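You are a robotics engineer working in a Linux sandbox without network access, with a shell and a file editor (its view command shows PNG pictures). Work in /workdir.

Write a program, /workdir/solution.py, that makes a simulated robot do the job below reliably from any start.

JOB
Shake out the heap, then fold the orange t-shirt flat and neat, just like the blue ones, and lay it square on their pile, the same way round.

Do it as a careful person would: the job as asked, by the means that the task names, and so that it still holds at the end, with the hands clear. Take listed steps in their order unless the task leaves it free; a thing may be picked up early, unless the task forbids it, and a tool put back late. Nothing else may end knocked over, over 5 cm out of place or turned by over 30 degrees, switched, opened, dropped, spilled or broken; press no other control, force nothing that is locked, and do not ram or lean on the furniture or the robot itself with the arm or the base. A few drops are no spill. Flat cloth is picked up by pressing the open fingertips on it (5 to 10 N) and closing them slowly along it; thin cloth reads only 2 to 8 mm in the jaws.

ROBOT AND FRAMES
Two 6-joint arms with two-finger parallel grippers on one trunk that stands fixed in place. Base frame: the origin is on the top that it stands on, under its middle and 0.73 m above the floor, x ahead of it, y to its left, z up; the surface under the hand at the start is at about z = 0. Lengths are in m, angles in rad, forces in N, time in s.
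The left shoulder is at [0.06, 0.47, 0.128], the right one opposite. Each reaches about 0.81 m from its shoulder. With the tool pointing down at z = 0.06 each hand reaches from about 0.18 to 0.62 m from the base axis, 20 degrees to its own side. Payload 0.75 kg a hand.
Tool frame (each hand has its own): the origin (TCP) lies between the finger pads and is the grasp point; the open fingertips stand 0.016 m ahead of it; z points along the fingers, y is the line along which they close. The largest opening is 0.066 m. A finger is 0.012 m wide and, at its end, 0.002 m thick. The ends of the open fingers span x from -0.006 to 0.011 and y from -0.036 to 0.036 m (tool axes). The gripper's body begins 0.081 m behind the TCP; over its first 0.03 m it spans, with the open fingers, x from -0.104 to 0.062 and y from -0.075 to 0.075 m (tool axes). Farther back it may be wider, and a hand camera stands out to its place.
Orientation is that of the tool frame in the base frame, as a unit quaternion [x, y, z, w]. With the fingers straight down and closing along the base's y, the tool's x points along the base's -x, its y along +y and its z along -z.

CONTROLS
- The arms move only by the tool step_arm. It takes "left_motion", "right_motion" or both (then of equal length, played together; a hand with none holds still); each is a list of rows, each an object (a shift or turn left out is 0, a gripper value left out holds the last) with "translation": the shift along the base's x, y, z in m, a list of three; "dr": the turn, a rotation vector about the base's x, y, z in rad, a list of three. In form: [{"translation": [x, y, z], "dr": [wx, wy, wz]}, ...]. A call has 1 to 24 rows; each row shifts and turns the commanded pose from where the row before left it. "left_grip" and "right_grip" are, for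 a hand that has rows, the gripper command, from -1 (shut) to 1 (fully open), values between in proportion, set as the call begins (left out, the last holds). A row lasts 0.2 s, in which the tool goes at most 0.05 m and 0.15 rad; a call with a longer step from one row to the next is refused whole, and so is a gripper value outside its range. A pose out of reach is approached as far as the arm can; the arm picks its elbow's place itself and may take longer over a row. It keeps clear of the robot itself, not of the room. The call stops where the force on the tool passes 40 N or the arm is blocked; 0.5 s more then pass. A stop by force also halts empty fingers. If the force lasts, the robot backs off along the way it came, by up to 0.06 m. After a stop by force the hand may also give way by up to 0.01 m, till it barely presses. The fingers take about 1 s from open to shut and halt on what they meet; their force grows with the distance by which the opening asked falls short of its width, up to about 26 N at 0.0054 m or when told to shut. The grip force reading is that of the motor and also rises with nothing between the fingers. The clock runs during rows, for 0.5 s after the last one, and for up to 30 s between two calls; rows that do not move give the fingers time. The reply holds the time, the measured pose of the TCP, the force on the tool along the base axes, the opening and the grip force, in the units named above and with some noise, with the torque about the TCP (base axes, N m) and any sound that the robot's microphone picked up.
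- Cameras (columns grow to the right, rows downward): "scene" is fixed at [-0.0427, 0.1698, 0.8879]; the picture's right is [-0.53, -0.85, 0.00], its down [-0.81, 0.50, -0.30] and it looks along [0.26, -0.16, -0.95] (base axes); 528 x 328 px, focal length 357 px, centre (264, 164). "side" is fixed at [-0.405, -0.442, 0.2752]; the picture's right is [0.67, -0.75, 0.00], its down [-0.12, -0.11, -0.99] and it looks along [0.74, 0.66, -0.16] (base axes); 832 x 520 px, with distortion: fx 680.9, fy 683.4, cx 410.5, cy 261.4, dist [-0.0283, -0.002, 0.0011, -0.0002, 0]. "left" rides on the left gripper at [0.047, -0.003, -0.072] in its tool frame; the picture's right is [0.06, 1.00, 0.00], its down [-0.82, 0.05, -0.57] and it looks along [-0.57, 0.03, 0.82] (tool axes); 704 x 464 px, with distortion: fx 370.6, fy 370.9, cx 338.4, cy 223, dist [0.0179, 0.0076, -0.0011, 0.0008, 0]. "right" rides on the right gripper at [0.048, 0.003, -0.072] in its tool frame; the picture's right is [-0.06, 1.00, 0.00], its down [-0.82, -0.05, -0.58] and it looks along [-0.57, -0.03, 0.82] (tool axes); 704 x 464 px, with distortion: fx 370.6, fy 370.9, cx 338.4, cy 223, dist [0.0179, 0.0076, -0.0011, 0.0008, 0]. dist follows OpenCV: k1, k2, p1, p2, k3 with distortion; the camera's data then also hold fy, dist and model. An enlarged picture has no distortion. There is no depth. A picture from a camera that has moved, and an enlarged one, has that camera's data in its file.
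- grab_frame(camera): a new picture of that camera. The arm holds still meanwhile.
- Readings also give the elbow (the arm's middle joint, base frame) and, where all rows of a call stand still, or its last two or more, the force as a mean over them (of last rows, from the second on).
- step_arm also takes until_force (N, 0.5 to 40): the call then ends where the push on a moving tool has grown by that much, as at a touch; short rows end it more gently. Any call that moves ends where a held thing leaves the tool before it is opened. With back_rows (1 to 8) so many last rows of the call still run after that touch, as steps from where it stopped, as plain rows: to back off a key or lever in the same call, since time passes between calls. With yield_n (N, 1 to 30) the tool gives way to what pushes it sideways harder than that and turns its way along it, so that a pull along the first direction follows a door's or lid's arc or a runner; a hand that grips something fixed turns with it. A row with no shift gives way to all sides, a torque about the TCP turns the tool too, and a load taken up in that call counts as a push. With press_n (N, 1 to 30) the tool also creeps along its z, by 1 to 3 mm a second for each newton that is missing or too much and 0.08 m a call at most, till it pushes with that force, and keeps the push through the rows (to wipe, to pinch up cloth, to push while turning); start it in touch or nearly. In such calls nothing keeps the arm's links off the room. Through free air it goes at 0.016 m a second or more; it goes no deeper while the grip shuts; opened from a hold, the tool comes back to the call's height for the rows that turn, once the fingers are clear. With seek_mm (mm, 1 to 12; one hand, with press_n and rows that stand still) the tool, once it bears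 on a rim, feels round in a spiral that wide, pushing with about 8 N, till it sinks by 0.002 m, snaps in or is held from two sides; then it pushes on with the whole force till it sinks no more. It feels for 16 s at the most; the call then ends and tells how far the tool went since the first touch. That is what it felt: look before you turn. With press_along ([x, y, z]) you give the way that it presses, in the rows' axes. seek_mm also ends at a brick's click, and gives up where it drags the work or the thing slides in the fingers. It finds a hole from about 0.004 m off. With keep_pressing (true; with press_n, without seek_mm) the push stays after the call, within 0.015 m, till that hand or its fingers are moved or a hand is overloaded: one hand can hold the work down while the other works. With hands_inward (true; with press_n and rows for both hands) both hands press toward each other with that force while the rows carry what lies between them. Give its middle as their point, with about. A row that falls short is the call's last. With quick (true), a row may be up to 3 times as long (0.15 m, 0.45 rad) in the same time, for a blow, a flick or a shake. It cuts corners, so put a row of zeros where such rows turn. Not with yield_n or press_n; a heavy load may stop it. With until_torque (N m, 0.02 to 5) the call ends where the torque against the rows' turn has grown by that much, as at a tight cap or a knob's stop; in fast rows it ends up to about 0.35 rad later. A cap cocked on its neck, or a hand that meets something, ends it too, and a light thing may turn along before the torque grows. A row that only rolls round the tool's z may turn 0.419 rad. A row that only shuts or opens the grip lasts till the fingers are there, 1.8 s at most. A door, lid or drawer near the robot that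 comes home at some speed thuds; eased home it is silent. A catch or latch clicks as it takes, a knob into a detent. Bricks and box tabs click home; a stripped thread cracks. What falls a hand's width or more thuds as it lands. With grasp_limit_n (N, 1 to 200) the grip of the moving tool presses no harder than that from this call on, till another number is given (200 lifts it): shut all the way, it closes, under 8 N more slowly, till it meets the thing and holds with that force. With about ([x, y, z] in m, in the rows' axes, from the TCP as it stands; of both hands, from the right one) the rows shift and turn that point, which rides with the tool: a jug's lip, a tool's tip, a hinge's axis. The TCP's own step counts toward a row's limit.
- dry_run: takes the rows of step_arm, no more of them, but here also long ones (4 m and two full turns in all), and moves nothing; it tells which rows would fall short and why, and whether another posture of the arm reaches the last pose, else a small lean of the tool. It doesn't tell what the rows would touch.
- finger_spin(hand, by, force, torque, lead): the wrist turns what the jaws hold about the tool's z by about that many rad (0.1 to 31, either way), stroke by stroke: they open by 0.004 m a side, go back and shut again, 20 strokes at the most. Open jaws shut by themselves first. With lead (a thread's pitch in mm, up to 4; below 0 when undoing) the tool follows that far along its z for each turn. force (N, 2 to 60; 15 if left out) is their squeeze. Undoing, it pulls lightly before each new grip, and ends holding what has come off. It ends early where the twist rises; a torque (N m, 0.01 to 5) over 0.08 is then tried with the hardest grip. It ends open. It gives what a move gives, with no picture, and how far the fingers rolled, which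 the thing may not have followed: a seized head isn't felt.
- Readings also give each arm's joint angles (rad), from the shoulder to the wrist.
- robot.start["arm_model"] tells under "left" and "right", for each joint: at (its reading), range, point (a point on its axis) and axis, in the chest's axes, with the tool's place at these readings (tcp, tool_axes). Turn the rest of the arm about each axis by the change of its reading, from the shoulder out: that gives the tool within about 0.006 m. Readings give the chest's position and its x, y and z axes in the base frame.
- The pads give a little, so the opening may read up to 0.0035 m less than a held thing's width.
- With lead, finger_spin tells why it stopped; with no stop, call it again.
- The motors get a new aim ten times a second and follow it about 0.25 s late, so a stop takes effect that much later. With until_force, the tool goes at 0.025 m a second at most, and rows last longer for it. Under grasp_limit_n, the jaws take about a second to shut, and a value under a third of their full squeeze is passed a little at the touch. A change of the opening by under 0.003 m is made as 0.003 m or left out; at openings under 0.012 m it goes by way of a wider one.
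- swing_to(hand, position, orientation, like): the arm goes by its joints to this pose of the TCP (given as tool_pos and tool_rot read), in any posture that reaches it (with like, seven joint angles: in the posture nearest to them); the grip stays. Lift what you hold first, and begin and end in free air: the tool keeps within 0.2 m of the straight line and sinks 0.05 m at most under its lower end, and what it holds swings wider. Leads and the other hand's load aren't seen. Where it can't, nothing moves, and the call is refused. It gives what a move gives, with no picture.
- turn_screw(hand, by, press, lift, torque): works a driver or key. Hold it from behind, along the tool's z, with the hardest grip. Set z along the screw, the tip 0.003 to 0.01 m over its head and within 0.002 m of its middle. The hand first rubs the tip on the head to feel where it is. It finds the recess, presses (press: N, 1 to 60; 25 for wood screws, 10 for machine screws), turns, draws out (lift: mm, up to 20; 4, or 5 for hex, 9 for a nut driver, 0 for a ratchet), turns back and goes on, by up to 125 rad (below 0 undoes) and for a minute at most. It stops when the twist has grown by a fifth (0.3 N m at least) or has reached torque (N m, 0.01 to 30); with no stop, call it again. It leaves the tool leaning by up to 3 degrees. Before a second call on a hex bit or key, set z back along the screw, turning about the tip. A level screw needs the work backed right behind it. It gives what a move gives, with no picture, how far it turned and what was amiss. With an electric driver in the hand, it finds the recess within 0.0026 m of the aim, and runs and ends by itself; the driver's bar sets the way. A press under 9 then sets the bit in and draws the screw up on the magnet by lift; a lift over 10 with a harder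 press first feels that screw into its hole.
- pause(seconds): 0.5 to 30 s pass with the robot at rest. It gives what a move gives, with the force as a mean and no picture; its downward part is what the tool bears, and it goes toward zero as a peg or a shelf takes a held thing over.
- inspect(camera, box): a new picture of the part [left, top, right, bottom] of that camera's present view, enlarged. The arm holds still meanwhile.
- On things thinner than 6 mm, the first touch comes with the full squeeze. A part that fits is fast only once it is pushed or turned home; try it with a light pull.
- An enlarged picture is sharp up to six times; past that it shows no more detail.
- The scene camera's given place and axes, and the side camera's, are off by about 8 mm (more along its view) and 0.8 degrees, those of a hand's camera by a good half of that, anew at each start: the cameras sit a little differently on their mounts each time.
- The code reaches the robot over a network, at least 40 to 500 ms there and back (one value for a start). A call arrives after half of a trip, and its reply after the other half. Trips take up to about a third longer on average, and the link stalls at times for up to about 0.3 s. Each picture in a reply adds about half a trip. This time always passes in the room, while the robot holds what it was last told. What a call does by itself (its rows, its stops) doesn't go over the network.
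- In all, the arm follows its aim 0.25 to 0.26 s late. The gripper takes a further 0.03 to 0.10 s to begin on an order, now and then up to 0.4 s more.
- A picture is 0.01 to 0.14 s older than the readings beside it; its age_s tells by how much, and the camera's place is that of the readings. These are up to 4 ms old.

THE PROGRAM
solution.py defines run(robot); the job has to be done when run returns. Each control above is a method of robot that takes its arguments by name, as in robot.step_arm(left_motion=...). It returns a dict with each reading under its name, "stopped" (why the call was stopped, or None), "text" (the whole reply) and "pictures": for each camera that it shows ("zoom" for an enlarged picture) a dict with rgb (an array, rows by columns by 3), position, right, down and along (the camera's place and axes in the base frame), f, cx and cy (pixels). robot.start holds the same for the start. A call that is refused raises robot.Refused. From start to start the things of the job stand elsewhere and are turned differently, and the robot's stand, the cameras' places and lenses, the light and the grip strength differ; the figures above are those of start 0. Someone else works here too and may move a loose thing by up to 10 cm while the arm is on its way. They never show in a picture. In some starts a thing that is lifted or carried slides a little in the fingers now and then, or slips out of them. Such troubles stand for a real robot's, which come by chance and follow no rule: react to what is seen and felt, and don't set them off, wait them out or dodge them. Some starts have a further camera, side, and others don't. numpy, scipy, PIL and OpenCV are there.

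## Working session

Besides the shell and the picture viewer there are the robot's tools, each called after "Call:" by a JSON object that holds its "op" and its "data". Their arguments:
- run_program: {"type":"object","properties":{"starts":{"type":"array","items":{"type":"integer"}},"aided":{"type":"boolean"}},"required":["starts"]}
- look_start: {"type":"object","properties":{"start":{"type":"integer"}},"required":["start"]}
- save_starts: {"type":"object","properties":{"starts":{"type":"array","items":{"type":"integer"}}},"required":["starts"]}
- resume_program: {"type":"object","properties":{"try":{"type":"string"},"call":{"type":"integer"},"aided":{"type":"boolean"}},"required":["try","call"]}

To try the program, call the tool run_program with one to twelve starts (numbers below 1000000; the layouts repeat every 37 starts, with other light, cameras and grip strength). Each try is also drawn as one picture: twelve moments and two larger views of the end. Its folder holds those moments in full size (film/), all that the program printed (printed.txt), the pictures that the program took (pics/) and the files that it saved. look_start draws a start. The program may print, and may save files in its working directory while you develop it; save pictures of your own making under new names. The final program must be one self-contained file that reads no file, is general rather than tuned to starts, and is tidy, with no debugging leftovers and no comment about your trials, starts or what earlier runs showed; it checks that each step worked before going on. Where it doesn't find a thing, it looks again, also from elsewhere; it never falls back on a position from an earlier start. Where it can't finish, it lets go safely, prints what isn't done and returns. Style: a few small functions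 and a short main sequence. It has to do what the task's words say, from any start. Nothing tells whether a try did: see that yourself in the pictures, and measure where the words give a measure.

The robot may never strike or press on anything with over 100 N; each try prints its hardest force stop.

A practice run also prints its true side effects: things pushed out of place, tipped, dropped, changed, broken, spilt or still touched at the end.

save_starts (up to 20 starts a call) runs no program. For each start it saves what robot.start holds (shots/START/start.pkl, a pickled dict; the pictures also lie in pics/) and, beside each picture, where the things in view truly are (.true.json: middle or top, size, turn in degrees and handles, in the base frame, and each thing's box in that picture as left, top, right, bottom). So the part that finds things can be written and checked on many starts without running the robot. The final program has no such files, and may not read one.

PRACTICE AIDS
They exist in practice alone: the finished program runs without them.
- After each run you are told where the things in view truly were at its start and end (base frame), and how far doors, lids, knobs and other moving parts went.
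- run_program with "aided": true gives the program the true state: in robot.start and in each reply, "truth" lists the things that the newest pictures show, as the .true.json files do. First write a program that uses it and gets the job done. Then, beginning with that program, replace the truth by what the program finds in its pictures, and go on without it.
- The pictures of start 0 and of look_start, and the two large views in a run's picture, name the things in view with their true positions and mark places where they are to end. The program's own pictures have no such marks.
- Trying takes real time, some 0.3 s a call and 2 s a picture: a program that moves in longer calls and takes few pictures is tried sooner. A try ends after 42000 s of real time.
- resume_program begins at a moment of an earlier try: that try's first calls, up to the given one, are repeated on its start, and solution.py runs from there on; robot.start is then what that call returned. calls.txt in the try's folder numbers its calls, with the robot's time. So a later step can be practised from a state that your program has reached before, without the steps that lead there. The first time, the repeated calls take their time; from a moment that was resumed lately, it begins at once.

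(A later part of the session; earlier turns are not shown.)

```bash
cd /workdir && sed -n 700,1200p dev/job.py; cat dev/batch.py
```

```text
    for (h, (held, _)), taken_up in zip(site.holds(), (0.014, 0.025)):
        a, b = site.local(arms.tip(h)[:2])
        ends[h] = np.array([2 * line - held + taken_up + 0.015, b])
        paths[h] = [pose(h, np.interp(np.cos(t), (-1, 1), (ends[h][0], abs(a))), b, 0.016 + 0.6 * (held - line) * np.sin(t), t)
                    for t in np.linspace(0, np.pi, 6)[1:]]
    arms.carry(paths, step=0.045)
    for _ in range(3):
        found = crease(table, site, sign)
        excess = {h: np.clip(np.polyval(found, 0.8 * b) - line, -0.02, 0.02) if found else 0.0 for h, (_, b) in ends.items()}
        note("crease", sign, round(line, 3), found and np.round(found, 3), {h: round(x, 3) for h, x in excess.items()})
        if max(map(abs, excess.values())) < 0.004:
            break
        ends = {h: end - (1.8 * excess[h], 0) for h, end in ends.items()}
        arms.carry({h: [pose(h, *end, z, np.pi) for z in (0.03, 0.016, 0.016)] for h, end in ends.items()})
    arms.let_go(brush=-sign * 0.035 * heading(site.angle))


def spread_and_fold_sides(arms, table):
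    """Shake the shirt and turn it over until it lies flat on its front, then fold in both sides."""
    site = fold = None
    for tolerance in np.linspace(1, 2.2, 14):
        hem_hand, fit, rumpled = take_side(arms, table, site, fold)
        if not hem_hand:
            site = fold = None
            shake_out(arms, table)
        elif fold and rumpled < 1.3 * tolerance and abs(fit[4] - HALF_WIDTH) < 0.015 * tolerance:
            fold_side(arms, table, site_of(fit), 1, HALF_WIDTH + 0.6 * (HALF_WIDTH - fit[4]))
            return site_of(fit)
        else:
            site, ready = lay_sideways(arms, table, table.sites[hem_hand], tolerance)
            fold = HALF_WIDTH if ready else None
            if ready:
                fold_side(arms, table, site, -1, HALF_WIDTH)
            else:
                put_down(arms)
    raise Setback("the shirt would not lie flat")


def slide(arms, hand, site, goal, b=0.0):
    """Press the open fingers on the shirt's middle line, b from the site's middle, and slide it to the goal."""
    turn = goal.angle - site.angle
    spot = site.point(0, b), -SIDE[hand] - turn / 2
    arms.hover({hand: spot}, FULL_GAP)
    arms.touch({hand: spot}, 0.004)
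    arms.press({hand: [arms.pose(hand, goal.point(0, b), arms.aim[hand][2], spot[1] + turn)]}, step=0.02)
    arms.let_go([hand], FULL_GAP)


def squared(cloth, site):
    """The site of the smallest rectangle round the cloth, and that rectangle's size."""
    middle, _, degrees = cv2.minAreaRect(GRID[cloth].astype(np.float32))
    site = Site(np.array(middle), np.unwrap([site.angle, np.radians(degrees)], period=np.pi / 2)[1], site.hem_hand)
    return site, np.ptp(site.local(GRID[cloth]), axis=0) + CELL


def corner(cloth, site, side, end, inside):
    """The spot, in the site's axes, that lies so far inside one side and one end of the cloth."""
    a, b = (site.local(GRID[cloth]) * (side, end)).T
    line = np.percentile(a[abs(np.percentile(b, 97) - 0.03 - b) < 0.015], 98) + 0.004 - inside[0]
    return np.array([line, np.percentile(b[abs(line - a) < 0.008], 99) + 0.002 - inside[1]]) * (side, end)


def edge_grip(hand, across, inward, pitch):
    """The tilt of a hand on an edge that runs along across from the right hand: inward along it, and by pitch to its left."""
    return turned(np.array([-SIDE[hand] * inward, pitch]), across)


def fold_in_half(arms, table, site):
    """Slide the hem to where both hands reach it, draw the shirt back by it, and lay it on the shoulders."""
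    far, near = site.hem_hand, OTHER[site.hem_hand]
    goal = Site((0.21, -0.135 * SIDE[far]) - arms.offset[near], 0.0, far)
    slide(arms, near, site, goal, -0.13)
    cloth, _ = table.look()
    site, size = squared(cloth, goal)
    note("strip", site.middle.round(3), round(site.angle, 3), size.round(3), "fill", round(area(cloth) / size.prod(), 2))
    across, sides, inward = site.angle + np.pi * (far == "right"), {near: -1, far: 1}, {near: 0.1, far: 0.45}
    holds = {h: corner(cloth, site, side, 1, (0.024, 0.018)) for h, side in sides.items()}
    spots = {h: (site.point(*q), site.angle, edge_grip(h, across, inward[h], -0.12)) for h, q in holds.items()}
    require(arms.take(spots, cloth, 0.045, 0.0015), "the hem could not be picked up")
    starts = np.array([site.local(arms.tip(h)[:2]) for h in sides])

    def lead(way):
        paths = {h: [arms.pose(h, site.point(*q[i]), z, site.angle, edge_grip(h, across, inward[h], pitch)) for q, z, pitch in way]
                 for i, h in enumerate(sides)}
        arms.carry(paths, step=0.045)
        arms.settle({h: path[-1] for h, path in paths.items()})
    lead([(starts + (0, 0.03), 0.04, 0), (starts + (0, 0.18), 0.06, -0.2)])
    starts += (0, 0.18)
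    shoulder = corner(table.look()[0], site, 1, -1, (0.028, 0.04))
    way = shoulder - holds[far] - (0, 0.18)
    note("way", way.round(3))
    way = np.clip(way, (-0.05, -0.44), (0.05, -0.39))
    ends = starts[1] + way + turned(starts - starts[1], direction(way) + np.pi / 2)
    lead([(starts + part * (ends - starts), z, pitch) for part, z, pitch in ((0.2, 0.15, 0), (0.5, 0.17, 0.2), (0.78, 0.135, 0.5), (0.95, 0.07, 0.6), (1, 0.022, 0.6))])
    arms.let_go(brush=site.point(0, -0.035) - site.middle)
    return site


def side_grip(hand, tip, across, turn):
    """The pose of a hand that has one side of the folded shirt between its fingers, the shirt turned over by turn."""
    arm = tip - SHOULDER[hand]
    arm *= min(1, FARTHEST / norm(arm))
    inward, to_fold = at(-SIDE[hand] * heading(across), 0), at(np.cos(turn) * heading(across + np.pi / 2), -np.sin(turn))
    c, s = heading(SKEW[hand])
    tilt = np.array(within_reach(arm, None, (c * inward + s * to_fold)[:2])[1:])
    yaw = direction(tilted(-tilt).apply(SIDE[hand] * (c * to_fold - s * inward)))
    return np.array([*SHOULDER[hand] + arm, np.unwrap([across + SIDE[hand] * (np.pi / 2 - turn), yaw])[1], *tilt])


def take_shoulders(arms, table, site):
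    """Slip a finger under each side of the folded shirt, below the shoulders. Returns the length from there to the fold."""
    cloth, _ = table.look()
    site, size = squared(cloth, site)
    note("packet", site.middle.round(3), round(site.angle, 3), size.round(3), "fill", round(area(cloth) / size.prod(), 2))
    across, b, spots = site.angle % np.pi, size[1] / 2 - 0.168, {}
    row = GRID[cloth & (abs(site.local(GRID)[..., 1] - b) < 0.01)]
    for h in HANDS:
        edge = row[np.argmax(SIDE[h] * row @ heading(across))]
        xy = site.point(site.local(edge)[0], b) + SIDE[h] * 0.012 * heading(across)
        _, _, _, yaw, *tilt = side_grip(h, at(xy, 0.02), across, 0)
        spots[h] = xy, yaw, tilt
    arms.hover(spots, 0.045, 0.019)
    arms.touch(spots, 0.019)
    ends = {h: spots[h][0] - SIDE[h] * 0.052 * heading(across) + arms.offset[h] for h in HANDS}
    for _ in range(4):
        with suppress(Setback):
            arms.press({h: [arms.shifted(h, ends[h] - arms.aim[h][:2])] for h in HANDS}, step=0.0035, force=3)
            break
    arms.go({h: 5 * [arms.aim[h]] for h in HANDS}, 0)
    require(all(arms.holds(h, 0.0035) for h in HANDS), "the folded shirt could not be picked up")
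    return size[1] / 2 - b


def turn_collar_away(arms, table, site, pile):
    """Slide the folded shirt round to where each hand gets at one side, the left one clear of the pile."""
    middles = np.linspace((0.24, -0.04), (0.175, -0.18), 15)
    middle = middles[np.argmin(np.maximum(pile.local(middles + (0.15, 0.24))[:, 0], -0.16))]
    hand = OTHER[site.hem_hand]
    goal = Site(middle - arms.offset[hand], 1.75 - np.pi * (site.hem_hand == "right"), site.hem_hand)
    slide(arms, hand, squared(table.look()[0], site)[0], goal)
    return goal


def lay_on_pile(arms, pile, drop):
    """Lift the shirt by its shoulders, which turns its front up, and draw it onto the pile, the fold first."""
    apart = (arms.tip("left") - arms.tip("right"))[:2]
    held, across = np.mean([arms.aim[h][:2] for h in HANDS], 0), direction(apart)
    note("span", round(norm(apart), 3), drop)
    look(arms)

    def lead(way, **options):
        paths = {h: [side_grip(h, at((x, y) + SIDE[h] * norm(apart) / 2 * heading(angle), z), angle, turn)
                     for x, y, z, angle, turn in way] for h in HANDS}
        arms.carry(paths, **options)
        arms.settle({h: path[-1] for h, path in paths.items()})
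        note("off", [(arms.measured(h) - paths[h][-1]).round(3)[:3] for h in HANDS])

    def rising(b, z, turn):
        return [*held + b * heading(across + np.pi / 2), z, across, turn]

    def landing(back, up, turn):
        return [*pile.point(0, 0.118 - back * drop), PILE_TOP + up * drop, pile.angle, turn]
    lead([rising(0.02, 0.1, 0.7), *np.linspace(rising(0.05, 0.1 + drop, 1.6), landing(0, 1.3, 1.8), 5)])
    look(arms)
    lead([landing(0.03, 1, 1.9), landing(0.43, 0.77, 2.3), landing(0.82, 0.42, 2.8), landing(1, 0.13, np.pi)], step=0.035)
    look(arms)
    release(arms, pile)


def release(arms, pile):
    rise = {"left": 0.015, "right": 0.035}  # the right arm sinks as it draws back
    arms.go({h: [arms.shifted(h, at(SIDE[h] * out * heading(pile.angle), up * rise[h])) for out, up in ((0, 0.1), (0, 0.3), (0.03, 0.8), (0.06, 1))]
             for h in HANDS}, 0.022, 0.02)
    arms.let_go()


def survey(arms, xy):
    """The left hand's view of the surroundings of xy from above, and the blue patch in it."""
    yaw = direction(xy - SHOULDER["left"][:2])
    arms.go({"left": [arms.pose("left", xy - 0.175 * heading(yaw), 0.32, yaw)]}, FULL_GAP, 0.09)
    view = top_view(arms.robot.grab_frame(camera="left")["pictures"]["left"], PILE_TOP)
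    return largest(blue(view)), view


def rough_pile(arms):
    for angle in (-0.55, 0.1, -1.1):
        top, _ = survey(arms, SHOULDER["left"][:2] + 0.5 * heading(angle))
        if area(top) > 0.01:
            top, view = survey(arms, GRID[top].mean(0))
            if 0.03 < area(top) < 0.07:
                break
    else:
        raise Setback("the blue pile was not found")
    shade = np.log(channels(view)[2] + 1)
    top = largest(top & (shade > np.median(shade[top]) - 0.35))
    middle, _, degrees = cv2.minAreaRect(GRID[top].astype(np.float32))
    lines = ndimage.gaussian_gradient_magnitude(shade, 1.5)
    ways = [Site(np.array(middle), np.radians((degrees + turn + 135) % 360 - 135), "right") for turn in (0, 90, 180, 270)]
    scores = [lines[norm(GRID - way.point(0, -0.055), axis=2) < 0.03].mean() for way in ways]
    note("collar", np.round(np.sort(scores) * 100, 1))
    return ways[np.argmax(scores)]


def find_pile(arms):
    """The pile as the hands reach it, its fold taking the place of the hem: found from above, then measured from close by."""
    kept, arms.offset["left"] = arms.offset["left"], np.zeros(2)
    pile = rough_pile(arms)
    top = filled(np.array([pile.point(*q) for q in np.vstack([FOLDED, FOLDED[::-1] * (-1, 1)])]))
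    corners = []
    for q, turn, z in (FOLDED[3], -0.8, 0.1), (FOLDED[3], -0.8, 0.055), (FOLDED[1], 0.3, 0.055):
        xy, yaw = pile.point(*q), pile.angle + turn
        arms.go({"left": [arms.pose("left", xy - (0.02 + 0.5 * z) * heading(yaw), PILE_TOP + up, yaw) for up in (0.13, z)]}, step=0.07)
        arms.sight("left", xy, top, blue, PILE_TOP - 0.005)
        corners.append(xy + arms.offset["left"])
    arms.go({"left": [arms.shifted("left", (0, 0, 0.06)), arms.parked("left")]}, step=0.09)
    arms.offset["left"] = kept
    pile = pile._replace(angle=pile.angle + direction((pile.local(corners[1]) - pile.local(corners[2]))[::-1]) - direction((FOLDED[3] - FOLDED[1])[::-1]))
    pile = pile._replace(middle=pile.middle + corners[1] - pile.point(*FOLDED[3]))
    note("pile", pile.middle.round(3), round(np.degrees(pile.angle), 1))
    return pile


def look(arms): pass


def start_over(arms):
    """Bring what the hands still hold to the middle of the table, and let go."""
    for holding in (False, True):
        hands = [h for h in HANDS if arms.holds(h) == holding]
        with suppress(Setback):
            if hands and holding:
                arms.go({h: [arms.shifted(h, (0, 0, max(0, 0.3 - arms.aim[h][2])))] + [arms.pose(h, (0.22, 0.1 * SIDE[h]), z) for z in (0.4, 0.12)] for h in hands})
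        with suppress(Setback):
            if hands:
                arms.let_go(hands)


def main(robot):
    arms = Arms(robot)
    arms.go({h: [arms.pose(h, (0.3, 0.52 * SIDE[h]), 0.24)] for h in HANDS})
    table = Table(arms)
    for _ in range(5):
        try:
            site = fold_in_half(arms, table, spread_and_fold_sides(arms, table))
            pile = find_pile(arms)
            lay_on_pile(arms, pile, take_shoulders(arms, table, turn_collar_away(arms, table, site, pile)))
            look(arms)
            return
        except Setback as e:
            note("SETBACK", e)
            start_over(arms)
import sys, traceback; sys.path.insert(0,'/workdir/dev')
import job
from spy import Spy
def run(robot):
    robot=Spy(robot,limit=380); job.note=robot.note
    job.look=lambda a:[robot.grab_frame(camera=c) for c in("side",) if c in robot.start["pictures"]]
    lay=job.lay_on_pile
    def lay2(arms,pile,drop):
        robot.limit=1e9; lay(arms,pile,drop); robot.grab_frame(camera='scene'); job.survey(arms,pile.middle); robot.note('DONE')
    job.lay_on_pile=lay2
    try: job.main(robot)
    except Exception: robot.note('EXC',traceback.format_exc()[-400:])
```

```bash
cd /workdir && ls runs/041_start3 keep/041_start3 | head -80; cat dev/tr.py; cat dev/last; cat dev/z.py; cat dev/seq.py; cat dev/spy.py
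```

```text
keep/041_start3:
000_left.json
000_left.png
000_right.json
000_right.png
000_scene.json
000_scene.png
000_side.json
000_side.png
002_scene.json
002_scene.png
003_scene.json
003_scene.png
004_scene.json
004_scene.png
014_scene.json
014_scene.png
016_right.json
016_right.png
024_right.json
024_right.png
032_scene.json
032_scene.png
034_left.json
034_left.png
046_scene.json
046_scene.png
047_scene.json
047_scene.png
048_scene.json
048_scene.png
050_right.json
050_right.png
058_scene.json
058_scene.png
060_left.json
060_left.png
072_scene.json
072_scene.png
074_left.json
074_left.png
075_right.json
075_right.png
085_scene.json
085_scene.png
088_scene.json
088_scene.png
090_left.json
090_left.png
091_right.json
091_right.png
100_scene.json
100_scene.png
102_scene.json
102_scene.png
104_scene.json
104_scene.png
106_scene.json
106_scene.png
108_left.json
108_left.png
109_right.json
109_right.png
115_scene.json
115_scene.png
117_scene.json
117_scene.png
125_scene.json
125_scene.png
127_right.json
127_right.png
128_left.json
128_left.png
135_scene.json
135_scene.png
140_left.json
140_left.png
142_left.json
142_left.png
145_left.json
"""tr.py RUN: truth key points in the pile's axes (a across, b toward fold end, z), cm"""
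import sys,json,re; sys.path.insert(0,'/workdir/dev')
from job import *
P=json.load(open('/workdir/dev/piles.json'))
for r in sys.argv[1:]:
    x,y,yaw=P[str(int(r.split('start')[1])%37)]; pile=Site(np.array([x,y]),yaw,'right'); print(r); last=None
    f=lambda p:'(%5.1f %5.1f %4.1f)'%(*100*pile.local(np.array(p[:2])),100*p[2])
    for l in open(f'/workdir/runs/{r}/log.txt'):
        if 'TRUTH' in l:
            t=json.loads(l.split('TRUTH')[1]); c=t['own_corners']; e=t['neck']
            s='  hem '+f(c[0])+f(c[1])+' slv '+f(c[2])+f(c[3])+' neck '+f(e)+' top %.3f'%t.get('top_z',0)
            if norm(pile.local(np.array(e[:2])))<0.25 and (last is None or norm(np.array(c)-last)>0.006): print(s); last=np.array(c)
#!/bin/bash
# last [cams] [width] [cols]: log, truth and pictures of the newest run
cd /workdir; date +%T; R=$(ls runs | tail -1); echo $R; dev/lg $R 200 | cut -c1-200 | { [ -n "$F" ] && cat || sed 's/ F\[[^]]*\]//g'; }; python3 dev/tt.py $R; python3 dev/tr.py $R | tail -2; rm -f pics/m0.png; python3 dev/seq.py $R ${1:-scene,left,right} ${2:-400} ${3:-4}
"""z.py RUN n n n...: enlarged pictures; scene as a map of the work area, hand pictures whole or (n+c) cropped"""
import sys; sys.path.insert(0,'/workdir/dev')
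from viz import *
ims=[];L=[]
for n in sys.argv[2:]:
    r=sys.argv[1]
    if ':' in n: r,n=n.split(':')
    f=glob.glob(f'/workdir/runs/{r}/pics/{int(n.rstrip("c")):03d}_*.png')[0]
    im=top(load(f),z=0.01,x=(0.42,0.06),y=(0.25,-0.29),res=0.001) if 'scene' in f else cv2.imread(f)
    if n.endswith('c'): im=im[20:320,120:570]
    ims.append(cv2.resize(im,(600,400),interpolation=cv2.INTER_CUBIC));L.append(n)
if os.path.exists('/workdir/pics/m0.png'): os.remove('/workdir/pics/m0.png')
sheet(ims,2 if len(ims) in(2,4) else min(3,len(ims)),'/workdir/pics/m0.png',labels=L)
"""seq.py RUN cams [width cols first last]: pictures in order; scene as map, side cropped"""
import sys; sys.path.insert(0,'/workdir/dev')
from viz import *
a=sys.argv+[None]*5; W=int(a[3] or 400); cols=int(a[4] or 4)
ims=[];L=[]
for r in sorted(sum([glob.glob('/workdir/runs/'+g) for g in a[1].split(',')],[])):
  for f in sorted(f for c in a[2].split(',') for f in glob.glob(f'{r}/pics/*_{c}.png'))[int(a[5] or 0):(int(a[6]) if a[6] else None)]:
    if 'scene' in f: im=top(load(f),z=0.03,x=(0.72,0.0),y=(0.5,-0.46))
    elif 'side' in f: im=cv2.imread(f)[80:380,260:660]
    else: im=cv2.imread(f)
    ims.append(im);L.append(r.split('start')[1]+':'+os.path.basename(f)[:3])
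sheet(ims,cols,'/workdir/pics/m0.png',size=(W,W*3//4),labels=L)
"""Development wrapper: logs each call to log.txt instead of printing."""
import time, json, numpy as np
class Spy:
    def __init__(s, robot, limit=1e9):
        s.limit=limit
        s.r=robot; s.start=robot.start; s.Refused=robot.Refused; s.f=open('log.txt','w',buffering=1); s.n=0; s.t0=time.time(); s.truth=None; s.last=robot.start
        s.see(robot.start)
    def see(s,r):
        for t in r.get('truth') or []:
            if 'orange' in t['name']:
                s.truth=t; s.note('   TRUTH',json.dumps({k:t[k] for k in t if k not in('name','box')}))
    def note(s,*a): print(*a,file=s.f)
    def __getattr__(s,name):
        fn=getattr(s.r,name)
        def w(**k):
            if s.last['time_s']-s.start['time_s']>s.limit and name=='step_arm': raise TimeoutError
            r=fn(**k); s.n+=1
            d={a:(len(b) if a.endswith('motion') else (round(b,2) if isinstance(b,float) else b)) for a,b in k.items() if a!='press_along'}
            m=f"{s.n} {name} {' '.join(f'{a}={b}' for a,b in d.items())} w={time.time()-s.t0:.0f}".replace('_motion','')
            if 'left_tool_pos' in r:
                s.last=r; m+=f" t={r['time_s']}"
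                for h in ('left','right'):
                    if h+'_motion' in k: m+=f" {h[0].upper()}{r[h+'_tool_pos']} F{r[h+'_ft_force']} q={r[h+'_joint angles'][6]:.1f} n={r[h+'_gripper_force']:.0f} g={r[h+'_finger_gap']}"
                x=[l for l in r['text'].split('\n') if not l.startswith(('left_','right_','chest','time_s','stops so')) and 'joints allow' not in l]
                if x: m+=' !! '+' | '.join(x)[:260]
            s.note(m); s.see(r); return r
        return w
```

View /workdir/runs/041_start3/film.png

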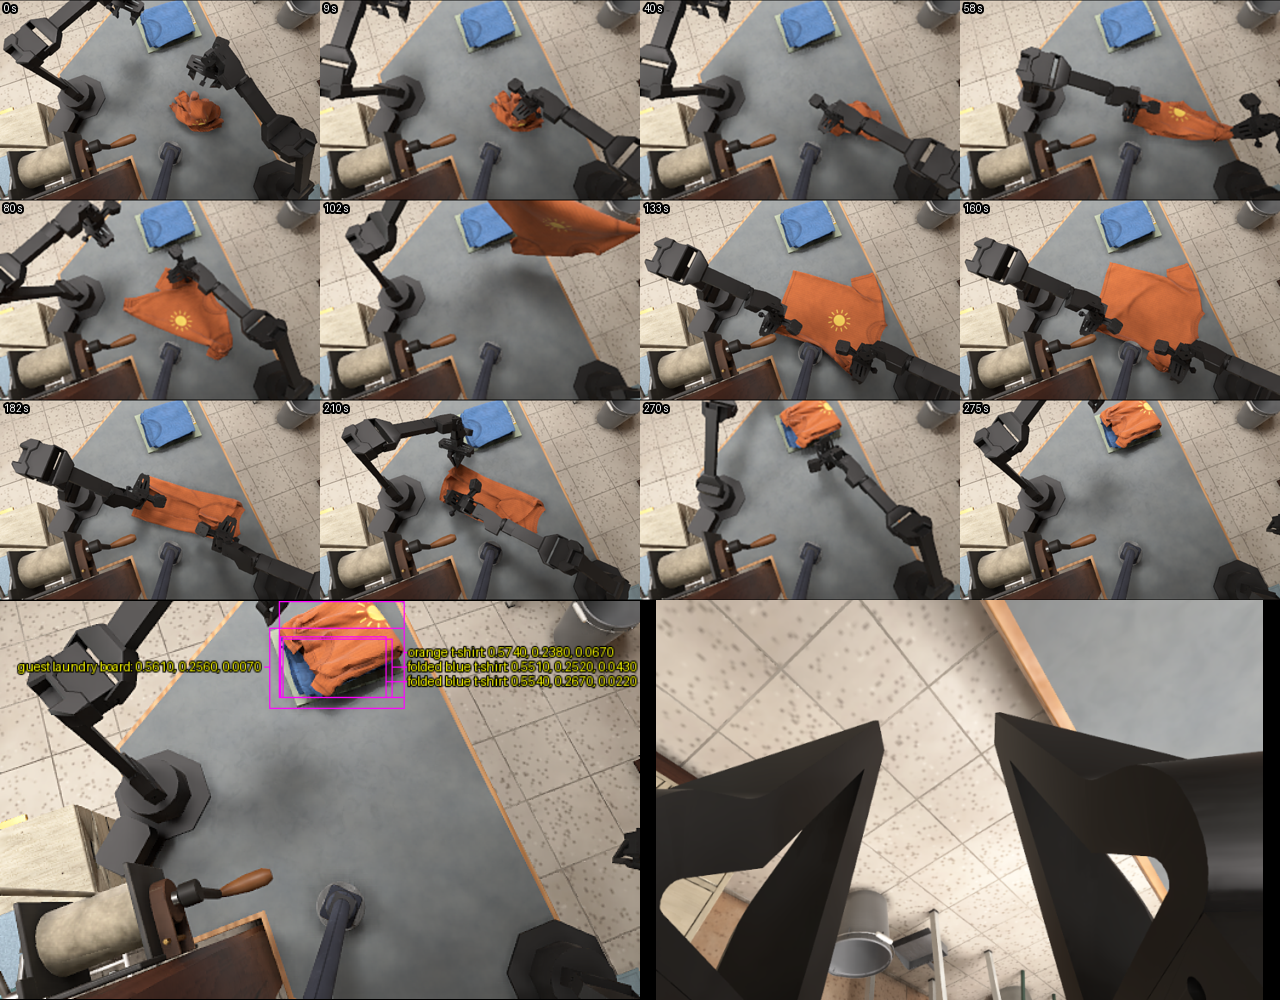

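```bash
cd /workdir && sed -i 's#/workdir/runs/{r}/pics/#/workdir/keep/{r}/#' dev/z.py && sed -i "s#glob.glob('/workdir/runs/'+g)#glob.glob('/workdir/keep/'+g)#; s#{r}/pics/\*_#{r}/*_#" dev/seq.py && python3 dev/seq.py '041_start3,041_start2,041_start10,041_start15,041_start7,041_start18' left 600 3 -1; python3 dev/tr.py 041_start3 041_start2 041_start10 041_start15 041_start7 041_start18
```

```text
041_start3
  hem (-11.7   9.3 31.1)( -2.4  13.2 31.0) slv (-11.0  11.1 19.2)( -1.1  11.5 19.6) neck ( -4.7  14.7 29.6) top 0.328
  hem ( -6.1  11.3 31.0)(  0.3  11.2 30.3) slv ( -3.6  12.9 18.9)(  6.3  15.5 19.3) neck (  1.7  15.6 29.8) top 0.320
  hem ( -5.7  10.7 31.3)(  0.5  10.8 29.6) slv ( -3.2  12.7 19.2)(  6.6  15.6 19.7) neck (  2.0  15.0 30.0) top 0.324
  hem ( -9.6  -8.1  6.2)(  1.0 -10.5  6.4) slv ( -3.5   3.7  5.8)(  4.0   5.7  7.4) neck ( -0.8  -7.5  8.6) top 0.096
  hem ( -9.6  -8.1  6.2)(  1.7 -10.6  6.6) slv ( -3.6   3.6  5.8)(  4.2   5.7  7.4) neck ( -0.8  -7.6  8.8) top 0.105
  hem ( -9.5  -8.8  5.5)(  1.1 -10.7  6.3) slv ( -3.9   3.5  5.8)(  4.0   5.5  7.4) neck ( -1.2  -8.0  7.9) top 0.096
041_start2
  hem (-33.7  38.2 40.0)(-24.3  22.9 19.3) slv (-11.9  -7.2 40.6)(-26.2  29.5  6.8) neck (-14.6   5.8 17.6) top 0.429
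  hem (-26.9  41.2 42.7)(-16.3  27.4 21.1) slv ( -5.2  -3.3 42.3)(-31.1  27.0 10.8) neck (-14.2   6.0 19.5) top 0.444
  hem (-58.8  24.9  2.5)(-33.4  18.5  1.0) slv (-36.9 -20.7  3.3)(-26.5  30.7  0.5) neck (-22.6   2.3  0.9) top 0.059
  hem (-58.8  24.0  0.8)(-33.5  18.4  1.0) slv (-37.6 -20.2  1.3)(-26.6  30.6  0.5) neck (-22.7   2.3  0.9) top 0.042
  hem (-58.5  25.3  2.6)(-33.5  18.4  1.0) slv (-38.5 -20.6  0.2)(-26.6  30.6  0.5) neck (-22.7   2.3  0.8) top 0.042
  hem (-59.1  25.3  2.6)(-33.5  18.4  0.9) slv (-38.5 -20.6  0.2)(-26.6  30.8  0.6) neck (-22.7   2.3  0.9) top 0.037
  hem (-59.3  25.7  2.7)(-33.4  18.9  0.9) slv (-39.1 -19.7  0.3)(-26.4  30.3  1.2) neck (-22.8   3.0  0.9) top 0.038
  hem (-36.9  32.9 53.5)(-35.1  37.6 27.1) slv (-18.8  18.3  6.6)(-16.2   8.4 54.6) neck (-12.7   2.3 28.9) top 0.546
  hem (-31.7  36.7 55.7)(-33.6  40.4 29.0) slv (-20.0  19.9  9.6)(-10.8  12.2 57.5) neck ( -5.6  10.6 31.5) top 0.577
  hem (-40.0  37.5 21.4)(-37.2  34.4 51.5) slv (-15.6   7.8 53.5)(-17.6  17.0  3.9) neck ( -9.0   3.6 27.8) top 0.543
  hem (-32.7  41.1 24.6)(-31.5  38.2 54.5) slv (-10.4  11.1 57.5)(-17.2  16.1  7.6) neck ( -3.4  10.6 31.8) top 0.578
  hem ( -6.9   5.9 27.9)( -0.1  10.6 32.3) slv ( -2.8  11.5 20.0)( -3.3   9.4 21.5) neck ( -2.2  10.6 31.1) top 0.344
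  hem ( -3.4   5.9 28.1)(  2.5  10.7 32.1) slv (  1.1  11.6 20.2)(  0.7   9.3 21.6) neck (  1.0  10.2 32.0) top 0.348
  hem ( -3.0   6.0 28.3)(  3.2  10.9 31.8) slv (  1.4  11.5 20.0)(  0.8   9.3 21.6) neck (  1.7  10.4 31.9) top 0.344
  hem ( -7.3  -8.8  5.7)(  3.4 -10.3  8.8) slv (  0.3   2.3  7.0)( -0.0  -1.0  5.8) neck ( -3.0 -10.0  7.2) top 0.112
  hem ( -7.3  -8.8  5.7)(  3.9 -10.6  8.5) slv (  0.3   2.2  7.1)( -0.0  -1.0  5.8) neck ( -2.9 -10.1  7.0) top 0.107
  hem ( -2.7 -11.5  5.5)(  9.0 -11.8  6.7) slv (  2.6   0.8  6.9)(  3.2  -2.2  5.8) neck (  2.3 -12.4  5.6) top 0.099
  hem ( -2.4 -12.1  5.5)(  9.3 -11.9  6.7) slv (  2.5   0.4  6.8)(  3.2  -2.6  5.8) neck (  2.7 -12.7  5.6) top 0.099
041_start10
  hem (-32.8  36.0 41.3)(-21.8  17.5 19.9) slv (-14.3 -10.3 40.5)(-27.4  26.2  8.8) neck (-17.8   1.6 18.0) top 0.433
  hem (-25.9  38.6 43.7)(-11.1  21.4 22.7) slv ( -7.3  -7.4 43.2)(-27.1  24.1 11.3) neck ( -9.8   4.2 20.4) top 0.457
  hem (-32.9  32.2 53.9)(-29.9  39.1 20.9) slv (-17.2  17.3  4.7)(-16.3   6.1 53.8) neck (-13.5   1.8 27.2) top 0.547
  hem (-27.1  35.9 56.3)(-35.4  36.6 23.5) slv (-19.1  17.3  7.1)(-10.4   9.5 56.5) neck ( -9.0   7.0 29.5) top 0.572
  hem (-33.9  38.2 20.6)(-34.3  34.4 51.4) slv (-16.3   5.9 54.3)(-18.6  12.4  4.3) neck ( -9.1   0.7 28.7) top 0.552
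  hem (-32.5  38.6 24.0)(-28.2  37.9 54.6) slv (-10.2   9.2 57.4)(-23.1  10.3  8.8) neck ( -5.6   5.9 31.0) top 0.579
  hem (-26.9  42.5 24.5)(-28.0  34.0 54.1) slv (-12.5   3.7 53.9)(-12.9  17.2  5.1) neck ( -7.4  -0.3 27.4) top 0.555
  hem (-27.6  39.2 26.6)(-21.5  36.9 56.3) slv ( -6.1   6.4 56.6)(-20.1  12.3  8.5) neck ( -3.1   2.8 29.8) top 0.578
  hem (-37.3  39.4 18.9)(-39.5  34.2 49.7) slv (-19.2   7.5 55.6)(-19.2  12.4  4.0) neck ( -9.2   4.7 29.8) top 0.558
  hem (-38.4  37.7 22.0)(-33.6  38.0 52.7) slv (-13.7  10.7 58.7)(-22.6   9.5  8.1) neck ( -7.5   6.3 32.1) top 0.587
  hem ( -8.8  13.7 28.6)( -6.9   9.0 29.0) slv ( -8.8  14.7 19.5)( -5.4  10.9 18.0) neck ( -6.6  15.9 28.7) top 0.314
  hem ( -1.6  11.5 29.4)(  1.6  11.3 28.5) slv ( -0.5  14.0 19.6)(  4.1  11.0 17.4) neck (  0.2  13.9 30.2) top 0.324
  hem ( -1.3  11.5 30.4)(  2.2  11.8 29.4) slv ( -0.2  14.3 20.7)(  4.4  11.4 18.3) neck (  0.5  13.8 31.3) top 0.334
  hem ( -6.7  -6.3  5.7)(  1.5  -9.0  7.2) slv ( -2.2   3.2  7.9)(  3.6   3.4  5.9) neck ( -4.2  -7.2  7.5) top 0.100
  hem ( -6.8  -6.4  5.5)(  1.9  -8.9  7.0) slv ( -2.2   3.0  7.6)(  3.6   3.4  5.9) neck ( -4.1  -7.3  7.3) top 0.098
  hem ( -5.3  -8.1  5.5)(  3.4  -9.8  6.7) slv ( -1.7   2.6  7.3)(  3.8   3.4  5.8) neck ( -2.2  -8.5  6.1) top 0.098
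041_start15
  hem (-10.2   4.7 31.1)( -3.2   5.2 31.1) slv (-12.0   8.0 19.9)( -3.5   9.5 20.5) neck ( -5.1  10.5 32.0) top 0.332
  hem ( -4.7   6.8 28.9)(  3.0   9.8 30.1) slv ( -4.8  11.3 19.6)(  3.4  14.0 20.3) neck (  1.5  14.8 31.3) top 0.326
  hem ( -4.4   6.6 29.5)(  3.7   9.7 30.6) slv ( -4.5  11.4 20.6)(  3.7  13.9 20.9) neck (  2.3  14.6 32.1) top 0.330
  hem ( -4.2  -9.0  5.5)(  5.2  -9.7  7.4) slv ( -4.0   1.8  5.9)(  3.9   2.4  7.6) neck (  3.6  -8.7  8.7) top 0.100
  hem ( -4.2  -9.0  5.5)(  5.6  -9.7  8.3) slv ( -3.8   1.7  5.9)(  4.0   2.6  7.6) neck (  3.8  -8.7  9.3) top 0.110
  hem ( -3.5  -9.1  5.5)(  5.9 -10.2  6.4) slv ( -3.9   1.8  5.8)(  4.1   2.5  7.6) neck (  4.6  -9.4  7.5) top 0.092
041_start7
  hem (-31.9  12.2 20.6)(-49.0  21.9 42.0) slv (-39.8  13.7  7.7)(-10.2 -13.1 41.1) neck (-20.0  -3.2 18.0) top 0.426
  hem (-24.7  20.1 22.5)(-44.0  27.1 43.7) slv (-41.7   7.7 12.7)( -5.4  -7.3 43.0) neck (-16.9  -1.2 19.3) top 0.444
  hem (-46.6  20.1 24.7)(-45.9  15.4 53.7) slv (-17.9  -0.5 55.4)(-20.9   7.3  7.6) neck (-13.1  -4.2 30.6) top 0.558
  hem (-41.4  25.2 27.5)(-42.2  20.8 56.2) slv (-14.2   4.7 58.8)(-21.6  10.2 10.4) neck ( -9.2   6.2 33.3) top 0.590
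  hem (-12.7   5.3 32.2)( -2.9  12.7 30.1) slv ( -8.7   8.4 22.1)( -6.6  10.5 23.5) neck ( -5.0  13.1 28.0) top 0.339
  hem ( -7.3   5.3 27.1)(  2.5  14.8 30.5) slv ( -2.4  10.0 21.5)( -0.5  12.6 23.2) neck (  0.1  15.4 28.7) top 0.333
  hem ( -7.0   5.0 28.4)(  2.9  14.9 30.5) slv ( -2.3   9.8 22.1)( -0.3  12.3 23.5) neck (  0.4  15.6 29.0) top 0.332
  hem ( -9.7  -7.6  5.6)(  0.8 -12.8  6.7) slv ( -2.9  -1.4  6.7)( -0.1  -2.6  7.5) neck (  0.7  -9.5  8.8) top 0.104
  hem ( -9.6  -7.7  5.6)(  1.1 -13.2  6.5) slv ( -2.9  -1.8  6.7)(  0.1  -2.8  7.6) neck (  0.9  -9.8  8.7) top 0.102
  hem ( -9.8  -7.9  5.5)(  0.9 -13.4  5.8) slv ( -2.9  -1.7  6.7)( -0.0  -2.8  7.7) neck ( -0.1 -10.4  8.4) top 0.096
041_start18
  hem (-46.2  23.8 41.4)(-27.5  12.8 19.3) slv ( -7.6 -12.0 40.7)(-35.6  15.0  7.8) neck (-15.8  -1.4 18.5) top 0.430
  hem (-41.0  28.9 43.8)(-21.5  19.3 21.1) slv ( -2.9  -6.5 43.0)(-37.6  10.6 12.5) neck (-13.2   0.1 20.7) top 0.453
  hem (-65.9   2.5  3.5)(-35.9   4.3  1.1) slv (-27.4 -33.4  3.9)(-34.4  17.5  0.8) neck (-21.7  -8.0  0.2) top 0.058
  hem (-65.6   1.7  1.5)(-35.9   4.1  1.1) slv (-28.2 -32.8  2.2)(-34.6  17.3  0.8) neck (-21.8  -8.1  0.2) top 0.041
  hem (-68.2   3.0  2.9)(-35.9   4.1  1.1) slv (-27.8 -33.2  1.2)(-34.6  17.3  0.8) neck (-21.8  -8.1  0.2) top 0.033
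  hem (-68.7   2.9  2.3)(-36.0   4.2  1.1) slv (-27.8 -33.2  1.2)(-34.6  17.6  0.6) neck (-21.7  -8.0  0.2) top 0.033
  hem (-68.8   3.2  2.6)(-36.1   4.5  1.2) slv (-28.1 -32.6  1.1)(-34.8  17.4  0.9) neck (-21.8  -7.8  0.2) top 0.031
  hem (-45.7  21.4 54.1)(-41.8  30.2 24.1) slv (-21.8   8.6  4.5)(-14.9   0.8 54.2) neck (-11.0  -1.9 27.4) top 0.543
  hem (-41.5  26.5 56.5)(-45.7  28.9 25.6) slv (-21.4  10.3  6.6)(-10.2   6.8 56.7) neck ( -6.5   3.9 29.5) top 0.569
  hem (-45.7  21.4 20.8)(-43.5  22.5 51.1) slv (-14.5   1.1 54.2)(-23.8   9.7  3.9) neck ( -8.5   2.3 27.1) top 0.552
  hem (-44.4  24.4 24.3)(-39.5  28.2 54.2) slv (-10.3   6.7 57.0)(-25.8   6.3  7.9) neck ( -7.1   8.2 29.6) top 0.577
  hem (-47.6  28.1 22.3)(-41.7  21.9 52.1) slv (-12.6   1.5 52.7)(-27.8   9.3  7.2) neck (-11.8   6.9 29.1) top 0.551
  hem (-40.3  36.8 25.7)(-38.0  27.3 55.6) slv ( -8.0   7.4 55.4)(-21.9  11.7  9.2) neck ( -6.9  11.4 31.8) top 0.577
  hem ( -7.3   3.3 23.8)(  2.0   8.0 29.3) slv ( -4.6  11.4 24.0)( -4.8   8.0 18.9) neck ( -3.6  15.2 27.8) top 0.325
  hem ( -1.4   5.7 23.6)(  7.6  10.7 29.1) slv (  0.9  12.7 24.7)(  1.6   9.5 19.3) neck (  1.1  16.5 28.5) top 0.324
  hem ( -1.2   6.0 24.1)(  7.8  10.8 29.7) slv (  0.9  12.7 25.3)(  1.8   9.7 19.9) neck (  1.0  16.6 29.1) top 0.331
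  hem ( -2.3  -7.7  5.5)(  8.7  -7.3  7.4) slv (  1.1  -4.1  8.7)(  1.8   0.5  5.9) neck (  3.2  -9.6  6.8) top 0.107
  hem ( -2.3  -7.7  5.5)(  9.0  -7.2  8.6) slv (  1.0  -4.2  8.7)(  1.8   0.3  5.9) neck (  3.4  -9.6  7.2) top 0.113
  hem ( -2.1  -7.6  5.5)(  9.5  -7.7  6.7) slv (  0.9  -4.3  8.6)(  1.7   0.3  5.8) neck (  3.3 -10.0  6.7) top 0.103
```

View /workdir/pics/m0.png

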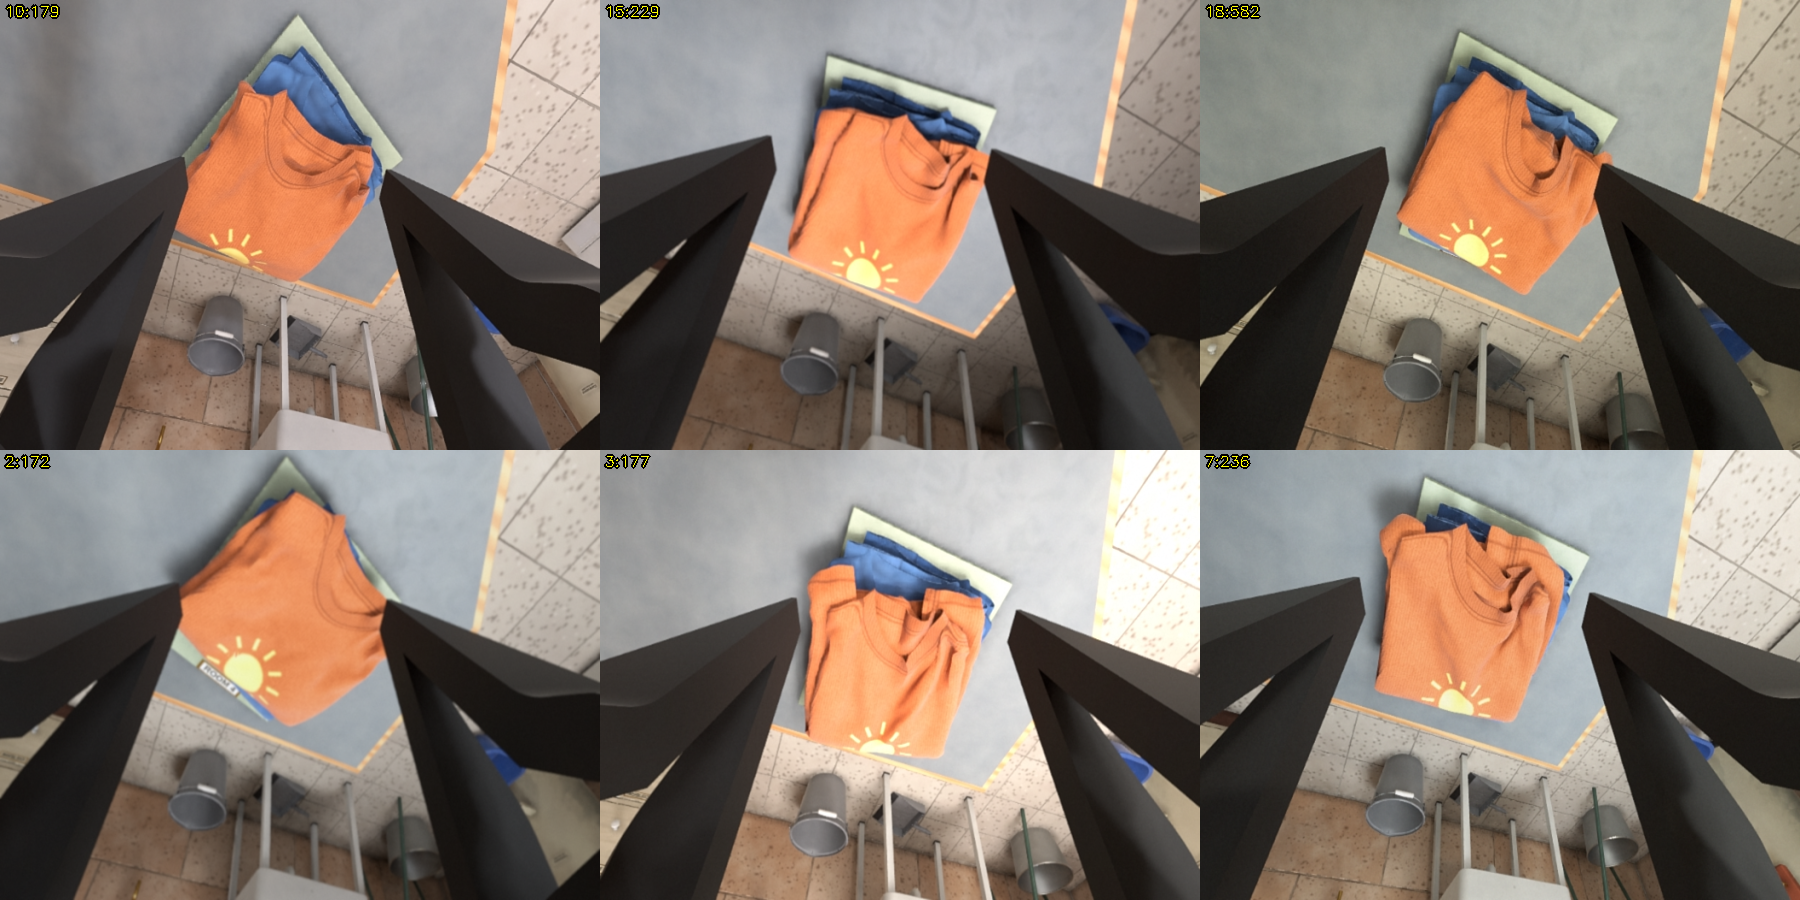

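```bash
cd /workdir && cat dev/viz.py; for s in 3 2 10 15 7 18; do echo "== $s"; grep -nE "^(strip|way|packet|span|off|pile)" runs/041_start$s/log.txt | tail -7 | cut -c1-150; ls keep/041_start$s/*.png | tail -16 | xargs -n1 basename | tr '\n' ' '; echo; done
```

```text
import numpy as np, cv2, pickle, json, glob, os
np.set_printoptions(precision=4,suppress=True,linewidth=160)
def project(p,P):
    d=np.asarray(P,float)-p['position']; z=np.maximum(d@p['along'],1e-3); x=d@p['right']/z; y=d@p['down']/z
    if 'dist' in p:
        k1,k2,p1,p2,k3=p['dist']; r=np.minimum(x*x+y*y,4); k=1+r*(k1+r*(k2+r*k3))
        x,y=x*k+2*p1*x*y+p2*(r+2*x*x),y*k+p1*(r+2*y*y)+2*p2*x*y
    return np.stack([p['cx']+p['f']*x,p['cy']+p.get('fy',p['f'])*y],-1)
def top(p,z=0,x=(0.75,-0.15),y=(0.55,-0.5),res=0.0015):
    X,Y=np.meshgrid(np.arange(x[0],x[1],-res),np.arange(y[0],y[1],-res),indexing='ij')
    uv=project(p,np.stack([X,Y,0*X+z],-1)).astype('f4')-0.5
    return cv2.remap(np.ascontiguousarray(p['rgb'][:,:,::-1]),uv[...,0],uv[...,1],cv2.INTER_LINEAR)
def load(path):
    p={k:(np.array(v) if isinstance(v,list) else v) for k,v in json.load(open(path[:-4]+'.json')).items()}
    p['rgb']=cv2.imread(path)[:,:,::-1].copy(); return p
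def sheet(ims,cols,out='pics/m0.png',size=None,labels=None):
    size=size or ims[0].shape[1::-1]
    ims=[cv2.resize(i if i.ndim==3 else cv2.cvtColor(i,cv2.COLOR_GRAY2BGR),size,interpolation=cv2.INTER_AREA) for i in ims]
    for i,l in zip(ims,labels or []): cv2.putText(i,str(l),(4,16),0,0.5,(0,0,0),3); cv2.putText(i,str(l),(4,16),0,0.5,(0,255,255),1)
    ims+= [0*ims[0]]*(-len(ims)%cols)
    cv2.imwrite(out,np.vstack([np.hstack(ims[i:i+cols]) for i in range(0,len(ims),cols)]))
== 3
248:strip [ 0.221 -0.119] 0.01 [0.209 0.483] fill 0.9
269:way [-0.006 -0.383]
302:pile [0.558 0.253] 46.4
317:packet [ 0.247 -0.047] 1.571 [0.22 0.24] fill 0.91
328:span 0.138 0.168
337:off [array([0.002, 0.   , 0.001]), array([ 0.001,  0.004, -0.006])]
344:off [array([-0.002, -0.003,  0.002]), array([-0.004, -0.002, -0.004])]
127_right.png 128_left.png 135_scene.png 140_left.png 142_left.png 145_left.png 147_left.png 149_left.png 151_scene.png 157_scene.png 164_side.png 168_side.png 171_side.png 175_scene.png 177_left.png 178_side.png 
== 2
240:strip [0.172 0.121] 0.059 [0.223 0.489] fill 0.91
261:way [-0.01  -0.378]
294:pile [0.55 0.26] 27.6
309:packet [ 0.218 -0.049] -1.384 [0.229 0.241] fill 0.88
320:span 0.139 0.168
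329:off [array([ 0.001, -0.001, -0.003]), array([ 0.   , -0.   , -0.001])]
336:off [array([-0.003, -0.004, -0.001]), array([ 0.007, -0.008, -0.003])]
122_left.png 123_right.png 130_scene.png 135_left.png 138_left.png 140_left.png 142_left.png 144_left.png 146_scene.png 152_scene.png 159_side.png 163_side.png 166_side.png 170_scene.png 172_left.png 173_side.png 
== 10
248:strip [0.185 0.127] -0.043 [0.213 0.497] fill 0.91
269:way [-0.002 -0.384]
302:pile [0.574 0.248] 22.2
317:packet [ 0.218 -0.04 ] -1.29 [0.221 0.239] fill 0.91
328:span 0.147 0.168
337:off [array([0.003, 0.002, 0.001]), array([0.001, 0.001, 0.002])]
344:off [array([-0.004, -0.003, -0.005]), array([ 0.005, -0.006, -0.001])]
130_left.png 131_right.png 138_scene.png 143_left.png 145_left.png 148_left.png 150_left.png 152_left.png 154_scene.png 160_scene.png 166_side.png 171_side.png 174_side.png 177_scene.png 179_left.png 180_side.png 
== 15
344:strip [ 0.223 -0.121] 0.07 [0.213 0.479] fill 0.9
365:way [-0.031 -0.385]
398:pile [0.567 0.243] 54.4
427:packet [ 0.222 -0.079] 1.695 [0.214 0.243] fill 0.89
438:span 0.139 0.168
447:off [array([ 0.   , -0.003,  0.001]), array([-0.001,  0.002,  0.001])]
454:off [array([-0.001,  0.   , -0.005]), array([-0.003, -0.001, -0.002])]
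180_scene.png 185_left.png 187_left.png 189_left.png 191_left.png 194_left.png 196_scene.png 198_right.png 206_scene.png 208_right.png 216_side.png 220_side.png 223_side.png 227_scene.png 229_left.png 230_side.png 
== 7
400:strip [ 0.194 -0.127] 0.117 [0.205 0.481] fill 0.88
421:way [ 0.026 -0.379]
454:pile [0.544 0.254] 46.5
469:packet [ 0.222 -0.076] 1.694 [0.207 0.251] fill 0.87
480:span 0.135 0.168
489:off [array([ 0.001,  0.   , -0.001]), array([0.001, 0.   , 0.002])]
496:off [array([ 0.   , -0.002,  0.   ]), array([-0.001, -0.004, -0.003])]
188_right.png 189_left.png 195_scene.png 200_left.png 202_left.png 204_left.png 206_left.png 208_left.png 211_scene.png 217_scene.png 223_side.png 228_side.png 231_side.png 234_scene.png 236_left.png 237_side.png 
== 18
1181:strip [0.185 0.15 ] 0.034 [0.218 0.495] fill 0.92
1202:way [-0.001 -0.384]
1235:pile [0.555 0.257] 45.4
1257:packet [ 0.23  -0.035] -1.33 [0.239 0.247] fill 0.9
1268:span 0.163 0.168
1277:off [array([0.001, 0.001, 0.002]), array([ 0.002,  0.001, -0.004])]
1284:off [array([-0.001,  0.002, -0.004]), array([ 0.003, -0.005,  0.   ])]
534_right.png 540_scene.png 545_left.png 547_left.png 549_left.png 551_left.png 553_left.png 555_scene.png 561_scene.png 563_right.png 570_side.png 574_side.png 577_side.png 580_scene.png 582_left.png 583_side.png 
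```

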